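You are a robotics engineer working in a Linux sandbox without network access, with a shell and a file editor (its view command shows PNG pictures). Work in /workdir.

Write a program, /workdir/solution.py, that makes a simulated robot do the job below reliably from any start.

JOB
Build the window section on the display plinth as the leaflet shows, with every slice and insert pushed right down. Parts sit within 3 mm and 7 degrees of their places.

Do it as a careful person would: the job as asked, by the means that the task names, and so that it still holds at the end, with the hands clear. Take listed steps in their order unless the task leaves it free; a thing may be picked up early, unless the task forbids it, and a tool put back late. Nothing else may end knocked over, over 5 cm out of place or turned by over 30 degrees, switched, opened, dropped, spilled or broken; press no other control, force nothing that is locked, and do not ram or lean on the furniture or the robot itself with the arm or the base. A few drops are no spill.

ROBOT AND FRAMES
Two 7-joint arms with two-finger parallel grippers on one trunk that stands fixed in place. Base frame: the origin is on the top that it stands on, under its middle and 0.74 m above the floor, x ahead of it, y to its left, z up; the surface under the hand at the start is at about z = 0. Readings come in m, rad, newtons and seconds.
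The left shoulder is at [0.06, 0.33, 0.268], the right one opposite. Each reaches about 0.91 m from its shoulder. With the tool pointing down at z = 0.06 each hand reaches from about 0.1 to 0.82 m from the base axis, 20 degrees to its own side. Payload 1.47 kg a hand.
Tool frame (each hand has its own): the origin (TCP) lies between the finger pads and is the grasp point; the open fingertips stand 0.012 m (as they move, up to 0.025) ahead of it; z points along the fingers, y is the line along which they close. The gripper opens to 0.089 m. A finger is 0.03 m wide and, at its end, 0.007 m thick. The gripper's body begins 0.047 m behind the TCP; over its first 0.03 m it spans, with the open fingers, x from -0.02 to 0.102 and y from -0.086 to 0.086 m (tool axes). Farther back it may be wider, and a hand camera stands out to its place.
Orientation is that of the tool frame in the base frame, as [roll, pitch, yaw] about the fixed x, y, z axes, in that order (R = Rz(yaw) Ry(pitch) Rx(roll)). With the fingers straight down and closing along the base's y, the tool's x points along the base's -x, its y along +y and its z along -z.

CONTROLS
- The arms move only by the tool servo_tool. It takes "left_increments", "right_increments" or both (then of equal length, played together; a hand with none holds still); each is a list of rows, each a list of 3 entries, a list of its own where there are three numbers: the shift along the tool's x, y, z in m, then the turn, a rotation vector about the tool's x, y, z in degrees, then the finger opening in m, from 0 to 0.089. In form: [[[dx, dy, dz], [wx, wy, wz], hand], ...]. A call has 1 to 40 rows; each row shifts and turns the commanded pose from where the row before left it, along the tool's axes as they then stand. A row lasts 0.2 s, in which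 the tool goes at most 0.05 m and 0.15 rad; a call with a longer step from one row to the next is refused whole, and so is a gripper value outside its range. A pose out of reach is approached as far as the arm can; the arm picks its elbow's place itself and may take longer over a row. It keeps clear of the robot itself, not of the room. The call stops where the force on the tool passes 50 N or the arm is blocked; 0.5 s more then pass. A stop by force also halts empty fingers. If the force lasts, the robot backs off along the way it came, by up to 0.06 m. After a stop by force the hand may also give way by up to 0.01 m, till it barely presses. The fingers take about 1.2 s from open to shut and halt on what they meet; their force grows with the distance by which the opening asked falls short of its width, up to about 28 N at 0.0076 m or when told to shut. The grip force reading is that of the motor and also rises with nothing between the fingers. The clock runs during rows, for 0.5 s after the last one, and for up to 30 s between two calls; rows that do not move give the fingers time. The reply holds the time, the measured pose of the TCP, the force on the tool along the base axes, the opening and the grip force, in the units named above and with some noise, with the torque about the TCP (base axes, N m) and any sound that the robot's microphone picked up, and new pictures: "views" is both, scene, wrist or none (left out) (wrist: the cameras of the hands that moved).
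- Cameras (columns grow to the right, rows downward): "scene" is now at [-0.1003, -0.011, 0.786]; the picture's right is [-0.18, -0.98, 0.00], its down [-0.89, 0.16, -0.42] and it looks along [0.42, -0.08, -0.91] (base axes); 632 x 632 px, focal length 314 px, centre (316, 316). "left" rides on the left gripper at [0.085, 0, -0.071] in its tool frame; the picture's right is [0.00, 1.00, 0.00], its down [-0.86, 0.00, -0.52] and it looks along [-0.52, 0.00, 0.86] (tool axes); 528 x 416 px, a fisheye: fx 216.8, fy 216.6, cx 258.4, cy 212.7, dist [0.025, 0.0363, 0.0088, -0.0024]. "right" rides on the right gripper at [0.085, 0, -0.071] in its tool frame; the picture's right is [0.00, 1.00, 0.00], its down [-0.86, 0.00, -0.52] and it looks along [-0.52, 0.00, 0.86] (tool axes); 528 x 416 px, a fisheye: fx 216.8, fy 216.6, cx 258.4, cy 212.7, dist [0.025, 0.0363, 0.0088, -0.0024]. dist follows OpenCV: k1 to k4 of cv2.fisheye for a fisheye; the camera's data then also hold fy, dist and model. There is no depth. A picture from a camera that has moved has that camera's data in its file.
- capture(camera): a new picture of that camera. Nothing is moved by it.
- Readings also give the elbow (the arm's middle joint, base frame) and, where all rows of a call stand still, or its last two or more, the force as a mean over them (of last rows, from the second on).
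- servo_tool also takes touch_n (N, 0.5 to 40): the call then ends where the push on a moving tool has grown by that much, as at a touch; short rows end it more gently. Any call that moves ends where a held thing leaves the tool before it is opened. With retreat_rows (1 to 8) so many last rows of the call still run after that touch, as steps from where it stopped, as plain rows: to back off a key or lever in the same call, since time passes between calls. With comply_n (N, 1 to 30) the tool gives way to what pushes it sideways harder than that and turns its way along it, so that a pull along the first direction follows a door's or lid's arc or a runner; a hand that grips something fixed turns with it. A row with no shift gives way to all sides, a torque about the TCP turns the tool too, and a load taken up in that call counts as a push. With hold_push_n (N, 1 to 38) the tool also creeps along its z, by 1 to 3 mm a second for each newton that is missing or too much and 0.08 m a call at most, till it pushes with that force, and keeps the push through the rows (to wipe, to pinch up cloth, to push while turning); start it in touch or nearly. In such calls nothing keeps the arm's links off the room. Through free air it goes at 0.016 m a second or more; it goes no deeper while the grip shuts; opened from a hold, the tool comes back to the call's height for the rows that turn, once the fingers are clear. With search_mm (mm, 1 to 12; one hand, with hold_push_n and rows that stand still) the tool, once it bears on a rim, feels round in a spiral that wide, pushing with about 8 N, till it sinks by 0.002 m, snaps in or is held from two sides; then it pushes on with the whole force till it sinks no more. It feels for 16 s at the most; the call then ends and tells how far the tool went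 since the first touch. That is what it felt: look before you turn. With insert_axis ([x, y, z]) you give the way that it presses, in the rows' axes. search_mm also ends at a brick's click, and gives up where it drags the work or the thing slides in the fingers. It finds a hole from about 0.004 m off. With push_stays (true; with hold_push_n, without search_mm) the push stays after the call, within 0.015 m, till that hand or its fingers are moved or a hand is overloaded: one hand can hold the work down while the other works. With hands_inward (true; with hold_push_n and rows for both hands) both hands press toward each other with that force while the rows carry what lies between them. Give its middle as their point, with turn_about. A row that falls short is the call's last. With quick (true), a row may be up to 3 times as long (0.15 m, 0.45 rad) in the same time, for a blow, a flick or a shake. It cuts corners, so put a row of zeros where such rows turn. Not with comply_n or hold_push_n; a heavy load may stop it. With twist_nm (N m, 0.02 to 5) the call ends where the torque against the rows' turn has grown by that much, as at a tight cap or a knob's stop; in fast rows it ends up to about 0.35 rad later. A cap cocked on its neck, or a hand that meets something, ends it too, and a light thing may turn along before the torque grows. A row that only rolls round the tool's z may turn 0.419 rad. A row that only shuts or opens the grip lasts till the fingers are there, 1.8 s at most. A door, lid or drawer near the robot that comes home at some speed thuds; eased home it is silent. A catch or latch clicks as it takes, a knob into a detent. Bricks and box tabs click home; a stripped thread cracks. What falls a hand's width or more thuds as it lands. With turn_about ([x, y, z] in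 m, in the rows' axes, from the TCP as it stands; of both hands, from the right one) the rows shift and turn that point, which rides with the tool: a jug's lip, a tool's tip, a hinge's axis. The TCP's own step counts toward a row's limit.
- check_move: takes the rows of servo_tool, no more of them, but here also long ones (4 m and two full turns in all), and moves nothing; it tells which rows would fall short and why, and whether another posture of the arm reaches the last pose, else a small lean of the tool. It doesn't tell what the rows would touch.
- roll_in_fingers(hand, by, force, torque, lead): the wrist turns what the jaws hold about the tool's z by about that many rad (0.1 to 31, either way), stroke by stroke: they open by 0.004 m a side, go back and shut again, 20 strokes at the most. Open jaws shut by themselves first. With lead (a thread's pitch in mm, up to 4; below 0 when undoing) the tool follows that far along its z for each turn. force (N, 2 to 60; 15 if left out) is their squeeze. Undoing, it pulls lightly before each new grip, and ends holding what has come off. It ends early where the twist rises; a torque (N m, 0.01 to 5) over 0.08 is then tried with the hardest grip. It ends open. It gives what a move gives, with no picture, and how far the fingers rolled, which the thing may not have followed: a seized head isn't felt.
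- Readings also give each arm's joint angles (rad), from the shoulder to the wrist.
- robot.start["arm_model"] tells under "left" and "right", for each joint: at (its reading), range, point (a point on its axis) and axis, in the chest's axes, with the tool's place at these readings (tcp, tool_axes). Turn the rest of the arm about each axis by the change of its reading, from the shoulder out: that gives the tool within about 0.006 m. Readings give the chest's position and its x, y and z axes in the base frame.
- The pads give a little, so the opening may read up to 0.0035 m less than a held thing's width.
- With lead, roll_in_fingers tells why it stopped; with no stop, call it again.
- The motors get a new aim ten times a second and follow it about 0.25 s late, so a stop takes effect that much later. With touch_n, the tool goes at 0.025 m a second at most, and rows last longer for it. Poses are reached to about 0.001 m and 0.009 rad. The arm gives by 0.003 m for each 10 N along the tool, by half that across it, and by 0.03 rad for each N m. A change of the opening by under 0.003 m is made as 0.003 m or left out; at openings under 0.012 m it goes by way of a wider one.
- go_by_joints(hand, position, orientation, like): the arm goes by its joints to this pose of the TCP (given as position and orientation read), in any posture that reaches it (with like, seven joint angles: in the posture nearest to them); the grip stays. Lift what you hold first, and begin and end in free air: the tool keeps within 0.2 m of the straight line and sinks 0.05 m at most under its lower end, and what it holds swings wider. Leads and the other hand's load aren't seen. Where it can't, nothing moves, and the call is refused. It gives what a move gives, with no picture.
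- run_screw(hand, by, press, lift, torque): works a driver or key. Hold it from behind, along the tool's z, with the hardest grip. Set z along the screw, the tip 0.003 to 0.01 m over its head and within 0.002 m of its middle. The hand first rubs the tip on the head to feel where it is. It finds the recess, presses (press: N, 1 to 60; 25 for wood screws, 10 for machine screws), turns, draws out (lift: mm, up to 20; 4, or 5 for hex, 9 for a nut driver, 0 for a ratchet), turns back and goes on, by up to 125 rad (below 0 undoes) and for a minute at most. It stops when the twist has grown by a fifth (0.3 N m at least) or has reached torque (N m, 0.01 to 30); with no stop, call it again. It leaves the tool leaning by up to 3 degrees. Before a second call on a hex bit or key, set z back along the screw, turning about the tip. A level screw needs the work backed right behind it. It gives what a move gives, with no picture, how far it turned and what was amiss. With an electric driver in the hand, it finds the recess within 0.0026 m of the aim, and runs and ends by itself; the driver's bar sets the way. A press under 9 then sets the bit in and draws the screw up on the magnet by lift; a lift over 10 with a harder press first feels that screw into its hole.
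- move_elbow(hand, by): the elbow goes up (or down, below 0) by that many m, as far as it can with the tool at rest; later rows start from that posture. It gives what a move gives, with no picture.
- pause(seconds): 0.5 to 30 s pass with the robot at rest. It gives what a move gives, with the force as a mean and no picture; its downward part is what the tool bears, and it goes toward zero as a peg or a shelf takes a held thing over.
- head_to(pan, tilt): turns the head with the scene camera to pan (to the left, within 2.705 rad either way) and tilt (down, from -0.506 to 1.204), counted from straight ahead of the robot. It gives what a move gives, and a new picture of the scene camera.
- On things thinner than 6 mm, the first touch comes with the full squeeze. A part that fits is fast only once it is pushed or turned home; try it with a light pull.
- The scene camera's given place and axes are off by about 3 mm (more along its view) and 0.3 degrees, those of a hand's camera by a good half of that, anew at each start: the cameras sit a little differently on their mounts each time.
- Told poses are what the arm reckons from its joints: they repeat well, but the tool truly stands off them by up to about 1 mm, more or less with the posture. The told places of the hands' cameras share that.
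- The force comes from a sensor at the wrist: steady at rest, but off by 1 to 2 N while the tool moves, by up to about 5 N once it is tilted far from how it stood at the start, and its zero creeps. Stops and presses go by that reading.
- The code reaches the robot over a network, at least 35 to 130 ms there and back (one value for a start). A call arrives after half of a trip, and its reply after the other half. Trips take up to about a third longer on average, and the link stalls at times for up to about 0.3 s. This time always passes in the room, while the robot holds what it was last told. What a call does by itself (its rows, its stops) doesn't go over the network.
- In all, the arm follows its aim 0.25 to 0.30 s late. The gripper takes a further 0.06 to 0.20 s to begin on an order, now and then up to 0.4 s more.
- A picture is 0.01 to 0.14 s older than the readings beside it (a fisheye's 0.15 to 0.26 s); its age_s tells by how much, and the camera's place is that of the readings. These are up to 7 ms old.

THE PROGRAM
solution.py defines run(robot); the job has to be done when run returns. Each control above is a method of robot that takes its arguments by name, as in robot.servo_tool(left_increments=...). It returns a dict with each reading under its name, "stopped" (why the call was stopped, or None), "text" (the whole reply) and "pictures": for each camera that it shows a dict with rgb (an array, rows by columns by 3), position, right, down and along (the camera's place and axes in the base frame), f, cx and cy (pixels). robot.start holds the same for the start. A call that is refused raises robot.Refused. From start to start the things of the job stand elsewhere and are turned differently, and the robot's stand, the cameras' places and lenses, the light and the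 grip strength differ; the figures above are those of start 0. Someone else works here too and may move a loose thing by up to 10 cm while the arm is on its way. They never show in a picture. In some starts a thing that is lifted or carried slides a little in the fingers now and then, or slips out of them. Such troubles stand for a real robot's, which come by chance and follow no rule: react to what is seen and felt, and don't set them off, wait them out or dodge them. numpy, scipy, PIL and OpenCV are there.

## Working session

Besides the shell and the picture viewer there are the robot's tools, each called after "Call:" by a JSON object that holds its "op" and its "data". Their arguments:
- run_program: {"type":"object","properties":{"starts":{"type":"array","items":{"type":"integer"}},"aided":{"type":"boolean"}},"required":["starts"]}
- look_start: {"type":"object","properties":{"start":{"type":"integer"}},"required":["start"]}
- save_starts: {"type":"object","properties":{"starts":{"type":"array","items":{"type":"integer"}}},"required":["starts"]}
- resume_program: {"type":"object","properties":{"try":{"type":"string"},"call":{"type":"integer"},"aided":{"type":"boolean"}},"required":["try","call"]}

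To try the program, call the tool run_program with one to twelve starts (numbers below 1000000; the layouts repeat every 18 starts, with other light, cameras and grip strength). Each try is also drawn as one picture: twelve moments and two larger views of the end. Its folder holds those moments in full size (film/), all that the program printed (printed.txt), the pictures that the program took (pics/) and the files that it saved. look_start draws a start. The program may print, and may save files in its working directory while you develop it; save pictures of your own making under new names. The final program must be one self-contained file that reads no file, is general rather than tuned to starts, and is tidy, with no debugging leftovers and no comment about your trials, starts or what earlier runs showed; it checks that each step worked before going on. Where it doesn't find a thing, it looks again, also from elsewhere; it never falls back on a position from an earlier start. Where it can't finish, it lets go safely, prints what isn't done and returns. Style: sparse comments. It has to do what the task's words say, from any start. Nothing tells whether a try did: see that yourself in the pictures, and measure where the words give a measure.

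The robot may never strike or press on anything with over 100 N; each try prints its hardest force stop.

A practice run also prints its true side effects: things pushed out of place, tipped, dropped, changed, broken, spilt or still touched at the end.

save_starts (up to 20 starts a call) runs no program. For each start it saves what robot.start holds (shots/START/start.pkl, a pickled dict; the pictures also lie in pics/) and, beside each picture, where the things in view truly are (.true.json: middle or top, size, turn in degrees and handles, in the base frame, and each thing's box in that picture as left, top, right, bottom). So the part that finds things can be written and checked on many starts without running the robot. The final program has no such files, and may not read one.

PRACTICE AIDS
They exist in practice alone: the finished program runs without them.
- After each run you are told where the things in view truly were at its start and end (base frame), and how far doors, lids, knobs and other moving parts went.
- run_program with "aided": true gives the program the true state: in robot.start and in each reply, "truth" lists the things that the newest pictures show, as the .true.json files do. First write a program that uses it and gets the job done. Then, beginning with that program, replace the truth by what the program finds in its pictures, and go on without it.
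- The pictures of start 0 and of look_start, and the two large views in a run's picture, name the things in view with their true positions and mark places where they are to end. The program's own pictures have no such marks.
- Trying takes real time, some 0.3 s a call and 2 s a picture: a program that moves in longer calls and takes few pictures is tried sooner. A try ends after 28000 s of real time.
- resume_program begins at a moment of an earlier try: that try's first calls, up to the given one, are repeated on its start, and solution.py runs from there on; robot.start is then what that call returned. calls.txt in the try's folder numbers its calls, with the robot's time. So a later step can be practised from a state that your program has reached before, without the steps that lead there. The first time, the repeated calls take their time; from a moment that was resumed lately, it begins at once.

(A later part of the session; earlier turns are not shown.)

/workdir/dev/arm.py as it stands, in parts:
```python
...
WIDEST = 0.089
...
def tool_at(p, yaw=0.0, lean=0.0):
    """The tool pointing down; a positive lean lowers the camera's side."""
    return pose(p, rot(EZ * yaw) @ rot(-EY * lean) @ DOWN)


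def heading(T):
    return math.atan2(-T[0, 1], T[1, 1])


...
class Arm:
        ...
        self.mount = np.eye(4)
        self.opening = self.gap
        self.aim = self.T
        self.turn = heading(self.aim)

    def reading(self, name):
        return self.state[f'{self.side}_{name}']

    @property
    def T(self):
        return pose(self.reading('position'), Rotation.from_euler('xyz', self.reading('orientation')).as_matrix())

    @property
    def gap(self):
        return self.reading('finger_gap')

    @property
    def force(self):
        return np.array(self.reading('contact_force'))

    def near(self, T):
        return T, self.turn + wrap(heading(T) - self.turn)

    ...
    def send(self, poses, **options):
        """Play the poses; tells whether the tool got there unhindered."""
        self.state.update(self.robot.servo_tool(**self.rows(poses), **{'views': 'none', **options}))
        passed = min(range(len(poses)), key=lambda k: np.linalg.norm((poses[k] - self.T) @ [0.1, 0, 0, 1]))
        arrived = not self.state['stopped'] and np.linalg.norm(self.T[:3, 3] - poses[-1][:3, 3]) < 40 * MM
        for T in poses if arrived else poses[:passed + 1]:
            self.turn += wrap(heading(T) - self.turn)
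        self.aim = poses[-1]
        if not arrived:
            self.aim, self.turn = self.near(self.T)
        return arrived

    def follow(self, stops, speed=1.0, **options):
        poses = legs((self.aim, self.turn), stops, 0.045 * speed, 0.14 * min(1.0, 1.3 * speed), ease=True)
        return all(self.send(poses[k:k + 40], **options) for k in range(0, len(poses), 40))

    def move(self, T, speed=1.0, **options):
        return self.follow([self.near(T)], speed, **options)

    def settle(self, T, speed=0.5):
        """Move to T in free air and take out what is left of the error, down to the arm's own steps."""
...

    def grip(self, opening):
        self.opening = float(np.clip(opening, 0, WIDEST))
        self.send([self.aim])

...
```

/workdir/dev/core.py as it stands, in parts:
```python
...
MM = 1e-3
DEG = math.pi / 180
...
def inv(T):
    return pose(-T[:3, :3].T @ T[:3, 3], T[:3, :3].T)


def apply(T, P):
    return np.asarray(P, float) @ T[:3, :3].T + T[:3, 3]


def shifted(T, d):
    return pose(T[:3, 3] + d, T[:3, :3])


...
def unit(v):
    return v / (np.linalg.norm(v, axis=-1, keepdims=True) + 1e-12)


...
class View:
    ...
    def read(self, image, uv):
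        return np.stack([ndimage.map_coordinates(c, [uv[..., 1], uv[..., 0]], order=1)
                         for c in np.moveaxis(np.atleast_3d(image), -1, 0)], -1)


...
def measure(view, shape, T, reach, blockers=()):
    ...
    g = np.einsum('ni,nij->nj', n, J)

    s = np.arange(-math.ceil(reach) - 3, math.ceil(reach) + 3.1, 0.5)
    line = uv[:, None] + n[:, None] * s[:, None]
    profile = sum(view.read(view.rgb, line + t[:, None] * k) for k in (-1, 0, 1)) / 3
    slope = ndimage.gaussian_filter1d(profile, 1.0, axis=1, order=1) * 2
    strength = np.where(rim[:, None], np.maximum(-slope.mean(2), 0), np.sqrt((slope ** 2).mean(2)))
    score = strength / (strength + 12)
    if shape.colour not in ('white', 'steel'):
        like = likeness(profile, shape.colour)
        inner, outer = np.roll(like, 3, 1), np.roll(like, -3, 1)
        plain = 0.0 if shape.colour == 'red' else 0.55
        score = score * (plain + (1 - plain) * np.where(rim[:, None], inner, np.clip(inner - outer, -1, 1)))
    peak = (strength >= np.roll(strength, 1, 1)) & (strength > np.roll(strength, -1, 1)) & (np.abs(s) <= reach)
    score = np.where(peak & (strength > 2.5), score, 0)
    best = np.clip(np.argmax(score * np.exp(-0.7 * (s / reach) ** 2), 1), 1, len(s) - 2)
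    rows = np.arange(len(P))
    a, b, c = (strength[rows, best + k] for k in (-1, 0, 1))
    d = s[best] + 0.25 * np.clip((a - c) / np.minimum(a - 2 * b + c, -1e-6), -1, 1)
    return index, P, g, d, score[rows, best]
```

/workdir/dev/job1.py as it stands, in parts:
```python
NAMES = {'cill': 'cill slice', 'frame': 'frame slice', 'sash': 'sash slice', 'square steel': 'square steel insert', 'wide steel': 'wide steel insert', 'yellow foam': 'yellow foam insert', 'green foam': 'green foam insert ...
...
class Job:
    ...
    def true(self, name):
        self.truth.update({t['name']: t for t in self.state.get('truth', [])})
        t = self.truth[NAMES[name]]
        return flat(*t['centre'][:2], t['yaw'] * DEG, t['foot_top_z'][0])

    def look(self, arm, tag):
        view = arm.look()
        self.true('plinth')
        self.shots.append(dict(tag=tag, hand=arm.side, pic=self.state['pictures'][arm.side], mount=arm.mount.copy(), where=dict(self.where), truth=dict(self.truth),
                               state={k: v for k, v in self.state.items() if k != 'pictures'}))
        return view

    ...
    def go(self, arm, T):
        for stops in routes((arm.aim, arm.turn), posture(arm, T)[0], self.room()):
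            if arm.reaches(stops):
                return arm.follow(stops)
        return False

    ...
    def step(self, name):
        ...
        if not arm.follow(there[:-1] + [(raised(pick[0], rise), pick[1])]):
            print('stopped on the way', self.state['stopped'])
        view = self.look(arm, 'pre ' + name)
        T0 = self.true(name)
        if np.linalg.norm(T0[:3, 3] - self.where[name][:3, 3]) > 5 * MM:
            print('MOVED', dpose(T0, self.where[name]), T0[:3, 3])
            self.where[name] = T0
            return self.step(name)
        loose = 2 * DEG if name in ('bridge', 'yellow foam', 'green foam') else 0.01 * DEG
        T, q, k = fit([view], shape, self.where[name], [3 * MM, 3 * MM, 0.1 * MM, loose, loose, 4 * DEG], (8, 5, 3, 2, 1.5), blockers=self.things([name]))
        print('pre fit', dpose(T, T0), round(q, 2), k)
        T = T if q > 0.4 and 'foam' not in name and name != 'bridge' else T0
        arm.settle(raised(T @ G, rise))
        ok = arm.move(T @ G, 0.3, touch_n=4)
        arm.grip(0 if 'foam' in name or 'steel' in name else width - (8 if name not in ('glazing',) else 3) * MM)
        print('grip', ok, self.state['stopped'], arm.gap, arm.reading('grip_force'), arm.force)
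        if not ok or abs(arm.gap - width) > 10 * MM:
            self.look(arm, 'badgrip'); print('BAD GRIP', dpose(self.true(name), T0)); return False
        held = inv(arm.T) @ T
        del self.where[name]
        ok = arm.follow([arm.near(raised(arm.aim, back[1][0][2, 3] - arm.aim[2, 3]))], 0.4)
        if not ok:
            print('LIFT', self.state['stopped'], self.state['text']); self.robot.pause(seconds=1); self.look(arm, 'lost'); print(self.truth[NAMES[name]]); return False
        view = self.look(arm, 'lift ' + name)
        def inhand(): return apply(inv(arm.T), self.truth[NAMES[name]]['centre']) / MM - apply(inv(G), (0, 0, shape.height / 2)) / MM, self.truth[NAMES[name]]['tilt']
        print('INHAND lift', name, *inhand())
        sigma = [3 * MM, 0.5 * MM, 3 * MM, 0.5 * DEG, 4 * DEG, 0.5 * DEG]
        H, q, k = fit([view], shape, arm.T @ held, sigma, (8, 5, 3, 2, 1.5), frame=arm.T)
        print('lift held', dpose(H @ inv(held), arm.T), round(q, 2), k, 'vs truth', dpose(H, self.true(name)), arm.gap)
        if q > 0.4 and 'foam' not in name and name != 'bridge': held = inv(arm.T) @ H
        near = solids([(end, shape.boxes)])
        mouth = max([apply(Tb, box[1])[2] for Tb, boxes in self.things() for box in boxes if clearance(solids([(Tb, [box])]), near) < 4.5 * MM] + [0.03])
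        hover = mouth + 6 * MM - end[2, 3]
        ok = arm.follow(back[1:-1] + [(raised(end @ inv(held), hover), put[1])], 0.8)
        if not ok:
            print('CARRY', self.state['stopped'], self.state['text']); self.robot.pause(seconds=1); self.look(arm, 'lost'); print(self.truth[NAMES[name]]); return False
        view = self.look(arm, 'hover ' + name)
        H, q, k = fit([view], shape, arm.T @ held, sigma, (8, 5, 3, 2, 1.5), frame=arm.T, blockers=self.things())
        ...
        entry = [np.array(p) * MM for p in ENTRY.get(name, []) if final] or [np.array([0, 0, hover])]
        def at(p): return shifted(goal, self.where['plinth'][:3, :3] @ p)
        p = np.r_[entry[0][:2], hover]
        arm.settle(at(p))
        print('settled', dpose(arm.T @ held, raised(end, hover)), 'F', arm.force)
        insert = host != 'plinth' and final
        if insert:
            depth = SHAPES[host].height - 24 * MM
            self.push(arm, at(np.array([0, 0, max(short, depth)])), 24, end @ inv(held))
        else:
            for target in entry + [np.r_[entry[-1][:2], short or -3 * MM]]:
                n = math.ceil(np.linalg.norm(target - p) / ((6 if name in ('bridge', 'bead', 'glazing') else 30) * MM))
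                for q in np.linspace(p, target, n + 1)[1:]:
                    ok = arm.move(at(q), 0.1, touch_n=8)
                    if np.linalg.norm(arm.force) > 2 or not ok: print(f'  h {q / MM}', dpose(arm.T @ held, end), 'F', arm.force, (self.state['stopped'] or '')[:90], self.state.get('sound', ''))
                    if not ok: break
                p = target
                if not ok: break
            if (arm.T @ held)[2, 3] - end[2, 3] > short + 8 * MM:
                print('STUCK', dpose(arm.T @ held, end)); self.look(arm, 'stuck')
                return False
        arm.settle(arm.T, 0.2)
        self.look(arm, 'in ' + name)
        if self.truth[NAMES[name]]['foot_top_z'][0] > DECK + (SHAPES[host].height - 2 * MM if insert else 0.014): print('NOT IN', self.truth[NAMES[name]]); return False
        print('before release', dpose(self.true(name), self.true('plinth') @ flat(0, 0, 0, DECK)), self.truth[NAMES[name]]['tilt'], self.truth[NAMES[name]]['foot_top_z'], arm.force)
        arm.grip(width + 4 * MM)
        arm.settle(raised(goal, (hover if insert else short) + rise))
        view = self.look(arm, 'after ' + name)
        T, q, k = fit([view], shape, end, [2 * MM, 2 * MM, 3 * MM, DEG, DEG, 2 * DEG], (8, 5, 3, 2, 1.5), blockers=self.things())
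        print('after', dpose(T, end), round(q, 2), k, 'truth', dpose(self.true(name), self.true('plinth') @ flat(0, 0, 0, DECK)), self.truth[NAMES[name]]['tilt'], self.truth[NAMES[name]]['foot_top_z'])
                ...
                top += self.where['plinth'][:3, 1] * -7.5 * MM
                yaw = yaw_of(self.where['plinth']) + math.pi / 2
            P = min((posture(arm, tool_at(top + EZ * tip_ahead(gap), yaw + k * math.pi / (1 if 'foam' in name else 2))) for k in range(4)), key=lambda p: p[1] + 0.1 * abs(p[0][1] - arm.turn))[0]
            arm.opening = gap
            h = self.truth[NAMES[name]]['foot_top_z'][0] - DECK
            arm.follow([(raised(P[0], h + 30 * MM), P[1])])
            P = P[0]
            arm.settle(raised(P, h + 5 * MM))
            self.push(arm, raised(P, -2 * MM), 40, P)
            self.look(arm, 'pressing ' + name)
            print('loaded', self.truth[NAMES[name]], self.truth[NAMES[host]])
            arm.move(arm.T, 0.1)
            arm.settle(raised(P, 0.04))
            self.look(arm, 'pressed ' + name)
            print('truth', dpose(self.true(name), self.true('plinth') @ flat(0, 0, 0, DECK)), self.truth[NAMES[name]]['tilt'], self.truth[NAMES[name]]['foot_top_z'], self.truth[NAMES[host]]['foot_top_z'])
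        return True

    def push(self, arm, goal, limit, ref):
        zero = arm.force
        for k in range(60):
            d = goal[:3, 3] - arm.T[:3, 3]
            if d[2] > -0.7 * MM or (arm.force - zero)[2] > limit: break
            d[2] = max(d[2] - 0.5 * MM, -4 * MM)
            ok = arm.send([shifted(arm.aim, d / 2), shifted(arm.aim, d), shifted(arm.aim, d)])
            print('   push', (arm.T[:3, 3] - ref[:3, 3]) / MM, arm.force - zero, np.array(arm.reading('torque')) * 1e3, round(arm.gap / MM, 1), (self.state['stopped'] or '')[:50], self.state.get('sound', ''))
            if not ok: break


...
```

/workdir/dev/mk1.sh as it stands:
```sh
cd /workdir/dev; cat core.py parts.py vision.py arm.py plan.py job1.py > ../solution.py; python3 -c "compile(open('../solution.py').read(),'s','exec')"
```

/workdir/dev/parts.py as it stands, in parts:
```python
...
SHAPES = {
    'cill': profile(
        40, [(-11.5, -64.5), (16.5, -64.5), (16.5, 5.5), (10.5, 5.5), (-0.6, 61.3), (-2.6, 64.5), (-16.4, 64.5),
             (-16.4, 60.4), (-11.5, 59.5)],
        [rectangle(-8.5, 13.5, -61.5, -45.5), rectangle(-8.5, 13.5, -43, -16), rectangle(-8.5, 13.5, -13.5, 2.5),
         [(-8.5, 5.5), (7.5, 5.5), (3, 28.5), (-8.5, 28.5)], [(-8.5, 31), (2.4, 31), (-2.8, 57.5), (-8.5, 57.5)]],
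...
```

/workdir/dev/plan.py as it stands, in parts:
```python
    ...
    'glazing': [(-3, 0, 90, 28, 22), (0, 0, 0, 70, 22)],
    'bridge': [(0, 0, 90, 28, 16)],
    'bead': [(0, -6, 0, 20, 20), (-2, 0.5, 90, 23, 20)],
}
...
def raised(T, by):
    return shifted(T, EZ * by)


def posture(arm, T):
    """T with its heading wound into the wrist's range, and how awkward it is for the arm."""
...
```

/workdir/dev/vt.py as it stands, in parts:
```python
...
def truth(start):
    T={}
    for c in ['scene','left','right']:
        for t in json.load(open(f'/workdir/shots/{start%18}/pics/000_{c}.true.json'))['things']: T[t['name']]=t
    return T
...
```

Call:
{"op": "resume_program", "data": {"try": "023_start3", "call": 111, "aided": true}}

```text
start 3: the program ran to its end; ended at 444 s after 206 calls; force stops 0; side effects: cut glass is still touched; picture: runs/025_start3/film.png
truly, at the start (base frame, m): cill slice middle [0.297, 0.078, 0.02], turned -57.0 degrees; frame slice middle [0.285, -0.384, 0.025], turned 80.0 degrees; sash slice middle [0.388, 0.241, 0.03], turned -56.0 degrees; bead slice middle [0.358, -0.453, 0.045], turned -91.0 degrees; glazing slice middle [0.555, -0.292, 0.038], turned -90.0 degrees; square steel insert middle [0.433, -0.504, 0.037], turned -10.0 degrees; wide steel insert middle [0.339, 0.328, 0.042], turned -179.0 degrees; yellow foam insert middle [0.534, -0.091, 0.04], turned -4.0 degrees; green foam insert middle [0.531, -0.133, 0.045], turned -4.0 degrees; blue glazing bridge middle [0.528, -0.172, 0.052], turned -94.0 degrees; display plinth middle [0.36, -0.15, 0.016], turned -90.0 degrees; insert holder middle [0.531, -0.133, 0.011], turned -94.0 degrees; leaflet middle [0.698, -0.039, 0.133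], turned -94.0 degrees
truly, at the end (base frame, m): cill slice middle [0.368, -0.054, 0.038], turned -90.0 degrees; frame slice middle [0.339, -0.109, 0.044], turned -90.0 degrees; sash slice middle [0.324, -0.159, 0.049], turned -89.0 degrees; bead slice middle [0.358, -0.453, 0.045], turned -91.0 degrees; glazing slice middle [0.326, -0.218, 0.142], turned -90.0 degrees; square steel insert middle [0.34, -0.106, 0.056], turned 0.0 degrees; wide steel insert middle [0.329, -0.23, 0.063], turned -90.0 degrees; yellow foam insert middle [0.314, -0.098, 0.053], turned 90.0 degrees; green foam insert middle [0.3, -0.159, 0.058], turned 91.0 degrees; blue glazing bridge middle [0.528, -0.172, 0.052], turned -95.0 degrees; display plinth middle [0.36, -0.15, 0.016], turned -90.0 degrees; insert holder middle [0.531, -0.133, 0.011], turned -95.0 degrees; leaflet middle [0.698, -0.039, 0.133], turned -94.0 degrees
40. -100.  -10.] 6.8  
before release [   9.  -61.   36.   -0.   -0. -179.] 1 [0.054, 0.134] [-1.5  1.1  1.8]
after [-1.2   0.4  -0.31  0.21 -0.35 -0.61] 0.73 82 truth [   9.  -61.   35.   -0.   -0. -179.] 0 [0.053, 0.134]
   push [ 0.49  0.07 35.84] [0.1 0.3 0.2] [ 40.   0. -10.] 12.7  
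   push [ 0.79  0.17 35.74] [-1.   0.1  7.8] [ 20.   0. -20.] 12.7  
   push [ 1.19  0.87 35.44] [-2.  -1.5 16. ] [-120.   30.  -60.] 12.7  
   push [ 0.29  0.67 32.04] [-0.7 -0.7 16.8] [-100.  -20.  -60.] 12.7  
   push [ 0.19 -0.13 28.64] [-1.   0.7 16.7] [ 20. -20. -40.] 12.7  
   push [-0.01  0.37 24.84] [-0.4 -0.8 17.1] [-70. -40. -40.] 12.7  
   push [ 0.39 -0.03 20.74] [-1.   0.6 16.7] [-20. -70. -30.] 12.7  
   push [ 0.29 -0.03 16.24] [-0.9  0.7 16.5] [ 10. -60. -20.] 12.7  
   push [-0.51  0.17 12.24] [ 0.4  0.3 16.3] [ 10. -50. -30.] 12.7  
   push [0.39 0.27 7.64] [-0.8 -0.7 16.3] [-80. -90. -60.] 12.7  
   push [-0.41  0.17  4.04] [ 0.1  1.2 15.3] [  70. -100.  -60.] 12.7  
   push [ 0.29 -0.13 -0.06] [-0.4  0.5 16.2] [ 30. -10. -10.] 12.7  
   push [ 0.29 -0.23 -1.66] [-1.8  0.5 18.2] [ 40.   0. -40.] 13.3  
loaded {'name': 'green foam insert', 'centre': [0.299, -0.159, 0.057], 'size': [0.041, 0.012, 0.08], 'yaw': 91.0, 'tilt': 0, 'foot_top_z': [0.017, 0.097]} {'name': 'sash slice', 'centre': [0.324, -0.159, 0.048], 'size': [0.086, 0.068, 0.06], 'yaw': -89.0, 'tilt': 0, 'foot_top_z': [0.018, 0.078]}
truth [   8.  -60.   -0.   -0.   -0. -179.] 1 [0.018, 0.098] [0.018, 0.079]
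--- glazing: 2 checks right cost 0.00 lean 0 w 0.028 yaw -90->-90 short 0 final True t 416.6
pre fit [-0.6  -0.83  0.01  0.    0.   -0.46] 0.59 321
grip True None 0.0281 16.8 [ 0.  -0.1  0.9]
INHAND lift glazing [0.58 0.29 0.13] 0
lift held [ 0.34 -0.77  0.11 -0.01 -0.2   0.24] 0.43 294 vs truth [-0.15 -0.9  -0.59  0.01 -0.2   0.3 ] 0.0281
hover held [  7.47   0.68 -12.05   0.66 -11.83  -0.26] 0.5 273 vs truth [  7.4   -0.79   8.82   0.08 -11.69   0.42] 13 0.0281
INHAND hover glazing [ -0.11   0.49 -12.58] 13
host [0. 0. 0. 0. 0. 0.] 0.0 19
settled [-0.94 -4.69 -4.35 -0.16  0.17 -0.01] F [0.4 1.4 7.2]
  h [-1.5  -2.5  60.33] [-1.54 -3.71 61.75 -0.44  0.17  0.05] F [-2.6  1.3 11.3]  
  h [-1.5  -2.5  54.67] [-2.71 -1.6  61.04 -0.16  0.06  0.11] F [-0.6  0.3  1.4] stopped in row 3 (right hand): the force on the tool changed by as much as was asked; the  
STUCK [-2.71 -1.6  61.04 -0.16  0.06  0.11]



 built ['cill', 'frame', 'sash', 'square steel', 'wide steel', 'yellow foam', 'green foam']
```

```bash
cd /workdir; cut -c1-170 runs/025_start3/printed.txt | awk '!/^   push/ || 1' | sed -n 1,118p | awk '/push/{a[n++]=$0;next}{if(n){for(i=0;i<n;i++) if(i<4||i>=n-5) print a[i]; n=0} print}'
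```

```text
--- square steel: 2 checks right cost 0.01 lean 0 w 0.031 yaw -190->-180 short 0 final True t 169.8
pre fit [ 0.09  0.36 -0.03 -0.   -0.   -0.32] 0.63 233
grip True None 0.0307 28.1 [0.  0.  0.7]
INHAND lift square steel [-0.56  0.39  0.28] 0
lift held [-1.25 -0.05  0.76  0.37  0.47 -0.32] 0.72 171 vs truth [-0.13  0.48 -0.39  0.37 -0.53 -0.06] 0.0307
hover held [ 1.3  -0.17 -1.23 -0.17 -0.16  0.03] 0.69 196 vs truth [ 0.19  0.57  0.05  0.09 -0.26  0.45] 0 0.0307
INHAND hover square steel [ 0.12  0.63 -0.52] 0
host [-0.55  0.65 -0.1   0.   -0.   -0.09] 0.7 390
settled [-0.37  0.45  0.55  0.09 -0.14 -0.04] F [ 0.6 -0.1 -1.1]
   push [-0.36 -0.77 52.45] [-0.5  0.1  0.5] [ 10.   0. -10.] 30.7  
   push [-0.26  0.73 48.55] [-0.7  0.4  0.3] [-50. -30. -10.] 30.7  
   push [ 0.74  0.33 47.35] [-3.6  0.5  8. ] [-20. 160.  40.] 30.7  
   push [ 1.14  0.73 46.55] [-3.5 -1.1 14.2] [-130.  270.   10.] 30.7  
   push [ 0.74  0.03 43.95] [-1.8 -0.8 14.4] [-80. 100.  10.] 30.7  
   push [ 0.84  0.33 41.95] [-3.2 -1.8 19.4] [-100.  150.    0.] 30.7  
   push [ 0.74  0.43 41.35] [-2.7 -3.5 24.8] [-200.  240.   10.] 30.7  
before release [-44. -21.  41.   0.   0.  90.] 0 [0.059, 0.133] [-1.1 -0.1 -1.5]
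after [ 2.88 -0.24 -0.16  1.09  0.87  0.13] 0.24 158 truth [-44. -21.  41.   0.   0.  90.] 0 [0.059, 0.133]
   push [-0.2  -0.12 42.54] [-0.1  0.1  0.1] [  0. -20. -10.] 13.5  
   push [ 0.4   0.28 41.34] [-2.3 -1.7  6.1] [-80. 110. -20.] 13.5  
   push [ 0.8   0.38 41.24] [-4.2 -2.1 13.7] [-120.  180.  -10.] 13.5  
   push [ 1.5   1.18 41.04] [-4.5 -3.6 21.2] [-230.  280.    0.] 14.0  
   push [0.2  0.18 2.04] [-1.8 -1.2 22.5] [-150.  180.  -10.] 14.0  
   push [-0.    0.28  0.04] [-2.1 -2.8 26.4] [-180.  190.  -30.] 14.0  
   push [0.2  0.18 0.04] [-3.7 -2.7 30.9] [-170.  250.  -30.] 14.3  
   push [ 0.4   0.08 -0.06] [-6.8 -4.6 38.5] [-230.  390.  -30.] 14.3  
   push [ 0.4   0.08 -0.16] [-9.  -6.4 43. ] [-220.  420.  -30.] 14.8  
loaded {'name': 'square steel insert', 'centre': [0.339, -0.106, 0.055], 'size': [0.031, 0.031, 0.074], 'yaw': 0.0, 'tilt': 0, 'foot_top_z': [0.018, 0.092]} {'name': 'fra
truth [-44. -21.  -0.   0.   0.  90.] 0 [0.018, 0.092] [0.018, 0.068]
--- wide steel: 2 checks left cost 0.08 lean 0 w 0.032 yaw 181->90 short 0 final True t 243.1
pre fit [-0.27 -0.99 -0.03 -0.    0.   -0.37] 0.48 272
grip True None 0.032 28.3 [-0.4 -0.2  0.2]
INHAND lift wide steel [ 0.9  -0.02  0.45] 0
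lift held [-1.07  0.24  1.47  0.15  0.37 -0.14] 0.74 228 vs truth [ 0.64 -0.18 -1.89 -0.15  0.37  0.77] 0.032
hover held [ 0.48  0.92 -1.62  0.36  1.52  0.02] 0.61 249 vs truth [-2.12  0.24 -0.05 -0.02  1.48 -0.06] 1 0.032
INHAND hover wide steel [0.74 0.29 0.65] 1
host [-0.85 -0.32  0.14 -0.   -0.    0.05] 0.74 329
settled [-0.01 -0.08  0.52 -0.04 -0.12 -0.2 ] F [-0.1 -0.2 -1.4]
   push [ 0.43  0.2  62.02] [ 0.2 -0.1  0.2] [50. 10.  0.] 32.0  
   push [ 0.33 -1.2  59.62] [0.1 0.1 3.3] [ 50. -10.  10.] 32.0  
   push [-0.07 -1.   59.52] [ 0.6 -0.4  9.8] [ 160. -110.    0.] 32.0  
   push [-0.17 -0.8  59.32] [ 0.2 -0.7 13.8] [ 170. -160.  -10.] 32.0  
   push [-0.27 -0.9  59.02] [ 0.4 -2.  18.9] [ 180. -110.  -20.] 32.0  
   push [-0.17 -2.3  57.82] [ 1.  -4.7 23.2] [ 60. -40. -20.] 32.0  
   push [-0.07 -1.8  57.52] [ 0.7 -8.5 27.7] [-90. -20.   0.] 32.0  
before release [  7. -36.  58.   0.   0. 179.] 4 [0.076, 0.163] [ 0.  -0.1 -1.4]
after [-3.61  0.9  -2.04 -0.02 -1.4   1.51] 0.39 229 truth [ 79. -33.  -0.   0.   0.   3.] 165 [0.018, 0.109]
--- yellow foam: 2 checks right cost 0.73 lean 0 w 0.012 yaw -184->-90 short 26 final True t 284.2
pre fit [-4.59  2.01  0.01  1.38  0.08  0.62] 0.47 155
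grip True None 0.0075 27.5 [ 0.2 -0.2  0.8]
INHAND lift yellow foam [ 0.1  -0.17  0.18] 0
lift held [ -9.58  -0.47  -3.06   0.57 -18.08  -0.01] 0.59 44 vs truth [-32.78   0.22   6.86   0.54  18.08   0.08] 0.0075
hover held [-1.74  1.    1.75  0.31  1.97  0.39] 0.51 100 vs truth [ 1.52 -0.83 -1.9   0.21 -2.14 -0.37] 0 0.0075
INHAND hover yellow foam [-0.4   0.56 -0.22] 0
host [-1.29  0.48  0.19  0.   -0.   -0.12] 0.78 301
settled [-0.02 -0.64 -0.2  -0.11 -0.17  0.07] F [ 0.3 -0.2  0.4]
   push [-0.71  0.06 52.1 ] [-0.1  0.1  0. ] [10. 40.  0.] 7.5  
   push [ 0.59 -0.04 47.8 ] [0.  0.  0.2] [ 10.  10. -20.] 7.5  
   push [ 0.49  0.06 47.7 ] [-0.6 -2.4  6.1] [-50.  60. -10.] 7.5  
   push [ 1.09  0.36 46.3 ] [-1.8 -4.1 12. ] [-240.  140.  -20.] 7.5  
   push [ 0.99  0.16 42.2 ] [-1.  -4.3 18.6] [-300.  100.  -30.] 7.5  
   push [ 0.99  0.26 38.2 ] [ 0.  -5.9 19.1] [-300.   20.  -40.] 7.5  
   push [-0.01  0.36 34.5 ] [ 1.5 -5.8 19. ] [-340.  -80.  -40.] 7.5  
   push [-0.01  0.06 30.3 ] [ 0.1 -3.8 18.9] [-230.    0.  -30.] 7.5  
   push [-0.21  0.26 25.7 ] [ 0.2 -3.6 18.8] [-220.  -10.  -20.] 7.5  
before release [-53. -47.  26.   0.   0. 180.] 0 [0.044, 0.114] [-2.5 -0.5  2. ]
after [-1.27  0.68  2.29 -0.12 -0.37 -1.8 ] 0.52 95 truth [-53. -47.  26.   0.   0. 180.] 0 [0.044, 0.114]
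   push [-0.49 -0.47 27.74] [-0.1 -0.5 -0.3] [40. 50.  0.] 13.5  
   push [ 0.91 -0.07 25.94] [-2.7 -1.6  5.4] [30. 10.  0.] 13.3  
   push [ 1.31  0.63 25.84] [-0.9 -2.6 11.8] [-120.   30.  -30.] 13.5  
   push [ 1.61  0.63 25.14] [-1.5 -4.4 18.6] [-270.    0.  -50.] 13.5  
   push [-0.19  0.13 13.04] [ 0.1 -1.8 17.2] [ -90. -120.  -50.] 13.5  
   push [0.11 0.13 9.04] [-0.4 -1.2 17.7] [-100. -100.  -40.] 13.5  
   push [0.41 0.13 5.34] [-0.9 -1.7 17.7] [ -60. -150.  -50.] 13.5  
   push [0.21 0.13 1.24] [-0.5 -1.6 17.8] [ -60. -100.  -40.] 13.5  
   push [ 0.51  0.33 -2.16] [-1.6 -1.9 18.7] [-80. -70. -40.] 13.5  
loaded {'name': 'yellow foam insert', 'centre': [0.314, -0.097, 0.052], 'size': [0.047, 0.012, 0.07], 'yaw': 90.0, 'tilt': 1, 'foot_top_z': [0.017, 0.087]} {'name': 'fram
truth [-52. -46.  -0.   0.   0. 180.] 1 [0.018, 0.088] [0.018, 0.07]
--- green foam: 2 checks right cost 0.71 lean 0 w 0.0115 yaw -184->-90 short 26 final True t 346.8
pre fit [ 0.    1.95  0.    0.9  -0.69 -0.64] 0.54 160
grip True None 0.0073 28.1 [ 0.3 -0.4  0.4]
INHAND lift green foam [-0.08  0.17  0.1 ] 0
lift held [ -4.39  -0.19   9.05   0.04 -22.28  -0.05] 0.33 86 vs truth [-36.24   0.69  -2.54   0.    22.28   0.04] 0.0073
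hover held [ -4.4    0.65   9.1   -0.08 -17.12   0.23] 0.36 90 vs truth [-28.92  -0.73  -5.71  -0.13  17.35  -0.04] 0 0.0073
INHAND hover green foam [-0.41 -0.22 -0.6 ] 0
host [-0.29  0.06  0.13  0.   -0.    0.78] 0.67 361
settled [-0.62  0.04 -0.4  -0.    0.17  0.05] F [ 0.  -0.1  0.3]
   push [-0.24 -0.47 86.1 ] [-0.1  0.3  0. ] [-40. -20.   0.] 7.3  
   push [-0.04  0.53 82.3 ] [ 0.3 -0.3 -0.2] [50. 50.  0.] 7.3  
   push [-0.14 -0.87 77.5 ] [0.4 0.1 0.1] [  0.  50. -10.] 7.3  
   push [ 0.06  0.13 74.1 ] [ 0.2  0.  -0.1] [ 10.  30. -10.] 7.3  
   push [ 0.36  0.23 50.8 ] [ 0.4 -0.8 16. ] [-70. -30. -30.] 7.3  
   push [ 0.36  0.43 47.1 ] [ 0.7 -1.6 17.1] [-160.  -20.  -10.] 6.8  
   push [ 0.06  0.13 43.6 ] [ 0.2 -0.4 16.6] [ 20. -60. -10.] 6.8  
   push [ 0.06  0.23 39.6 ] [ 0.5  0.  16.3] [-40. -50. -10.] 6.8  
   push [-0.14 -0.17 35.3 ] [ 0.2  0.2 16.1] [  40. -100.  -10.] 6.8  
before release [   9.  -61.   36.   -0.   -0. -179.] 1 [0.054, 0.134] [-1.5  1.1  1.8]
after [-1.2   0.4  -0.31  0.21 -0.35 -0.61] 0.73 82 truth [   9.  -61.   35.   -0.   -0. -179.] 0 [0.053, 0.134]
```

```bash
cd /workdir/dev; grep -h "left the tool" ../runs/*/printed.txt | cut -c1-400 | sort | uniq | tail -3; python3 - <<'E'
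s=open('plan.py').read()
s=s.replace("'bridge': [(0, 0, 90, 28, 16)],","'bridge': [(0, 0, 0, 5, 16)],")
s=s.replace("'bead': [(0, -6, 0, 20, 20), (-2, 0.5, 90, 23, 20)],","'bead': [(0, -6, 0, 20, 16), (-2, 0.5, 90, 23, 20)],")
open('plan.py','w').write(s)

s=open('arm.py').read()
s=s.replace("np.linalg.norm(self.T[:3, 3] - poses[-1][:3, 3]) < 40 * MM","np.linalg.norm(self.T[:3, 3] - poses[-1][:3, 3]) < give")
s=s.replace("""        arrived = not""","""        give = (5 + 0.8 * np.linalg.norm(self.force)) * MM
        arrived = not""")
s=s.replace("""    def near(self, T):""","""    @property
    def torque(self):
        return np.array(self.reading('torque'))

    def near(self, T):""")
s=s.replace("""    def grip(self, opening):""","""    def creep(self, goal):
        \"\"\"Step straight down to goal, steering against the arm's give; yields the height left, force and torque.\"\"\"
        self.send([self.aim] * 2)
        force, torque = self.force, self.torque
        for _ in range(70):
            step = goal[:3, 3] - self.T[:3, 3]
            if step[2] > -0.5 * MM:
                break
            step[:2] *= np.abs(step[:2]) > 0.55 * MM
            step[2] = np.clip(step[2], -3.5 * MM, -1 * MM)
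            end = shifted(self.aim, step)
            self.send([shifted(self.aim, step / 2), end, end])
            yield self.T[2, 3] - goal[2, 3], self.force - force, self.torque - torque

    def relax(self):
        self.move(self.T, 0.1)

    def grip(self, opening):""")
open('arm.py','w').write(s)

s=open('job1.py').read()
s=s.replace("self.push(arm, at(np.array([0, 0, max(short, depth)])), 24, end @ inv(held))","""h = max(short, depth); rim = SHAPES[host].height; off = np.zeros(3)
            for attempt in range(6):
                caught = False
                for left, F, M in arm.creep(shifted(at(np.array([0, 0, h])), off)):
                    inside = rim - h - left
                    rz = (arm.T @ held)[2, 3] - arm.T[2, 3]
                    r = np.array([rz * F[0] - M[1], M[0] + rz * F[1], 0]) / max(F[2], 1)
                    if F[2] > 2: print(f'   in {inside / MM:.1f}', F, r[:2] / MM, self.state['stopped'] or '')
                    caught = F[2] > 5 and inside < 1.8 * MM
                    if caught or F[2] > 27: break
                if not caught: break
                print('CAUGHT')
                arm.relax()
                arm.move(raised(arm.aim, 4 * MM), 0.1)
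                off = off - unit(r) * 1.5 * MM
                arm.settle(shifted(at(np.array([0, 0, rim + 3 * MM])), off))""")
s=s.replace("arm.settle(arm.T, 0.2)","arm.relax()")
s=s.replace("self.push(arm, raised(P, -2 * MM), 40, P)","""log = [0]
            for left, F, M in arm.creep(raised(P, -0.7 * MM if 'foam' in name else -1.5 * MM)):
                log.append(F[2])
                if F[2] > 44 or left < 2.5 * MM and F[2] > np.median(log[-5:]) + 3: break
            print('   press', np.round(log[1:]).astype(int), 'end', (arm.T[:3, 3] - P[:3, 3]) / MM, F, arm.gap)""")
s=s.replace("            print('loaded', self.truth[NAMES[name]], self.truth[NAMES[host]])\n","")
s=s.replace("            self.look(arm, 'pressing ' + name)\n","")
s=s.replace("if q > 0.4 and 'foam' not in name and name != 'bridge': held = inv(arm.T) @ H","""if q > 0.4 and shape.colour == 'white': held = inv(arm.T) @ H
        elif np.linalg.norm(apply(arm.T @ held, (0, 0, shape.height / 2)) - self.truth[NAMES[name]]['centre']) > 2.5 * MM: print('SLID'); held = inv(arm.T) @ self.true(name)""")
s=s.replace("arm.grip(0 if 'foam' in name or 'steel' in name else","arm.grip(0 if shape.colour != 'white' else")
s=s.replace("""        loose = 2 * DEG""","""        if shape.colour not in ('white', 'steel'):
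            stop = (arm.aim, arm.turn)
            side = min((posture(arm, tool_at(apply(T0, (0, 0, 0.135)), heading(pick[0]) + k * 70 * DEG)) for k in (-1, 1)), key=lambda p: p[1])[0]
            arm.follow([(raised(stop[0], 0.02), stop[1]), side]); self.look(arm, 'side ' + name); arm.follow([(raised(stop[0], 0.02), stop[1]), stop])
        loose = 2 * DEG""")
s=s.replace("self.robot.pause(seconds=1); self.look(arm, 'lost'); print(self.truth[NAMES[name]]); return False","return self.lost(arm, name)")
s=s.replace("""    def push(self, arm""","""    def lost(self, arm, name):
        self.state.update(self.robot.pause(seconds=1))
        print('LOST', name, arm.T[:3, 3], arm.gap, self.state['text'][-300:])
        self.look(arm, 'lost ' + name)
        T = self.true(name); print(self.truth[NAMES[name]])
        arm.opening = WIDEST
        for yaw in (0, 90, 180):
            if self.go(arm, tool_at((*T[:2, 3], 0.16), yaw * arm.sign * DEG)): self.look(arm, 'lying ' + name)
        return False

    def push(self, arm""")
s=s.replace("""        ok = arm.move(T @ G, 0.3, touch_n=4)""","""        ok = arm.move(T @ G, 0.3, touch_n=4)
        self.tries = getattr(self, 'tries', []) + [name]
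        if self.tries.count(name) > 3: return False""")
open('job1.py','w').write(s)
E
sh mk1.sh
```

```text
  h [ 0.    0.   21.37] [-0.87 -0.41 26.2  -0.36  0.29 -0.17] F [ 0.1 -0.1  0. ] stopped in row 1 (left hand): the held thing left the tool; the commanded pose is now the  
7 [ 338.3 -105.9  156.3] [0. 0. 0.] [-1.2  0.8  3.6] 19.5 ([0.339, -0.104, 0.094], 4) stopped in row 1 (right hand): the held thing left the tool; the comma 
```

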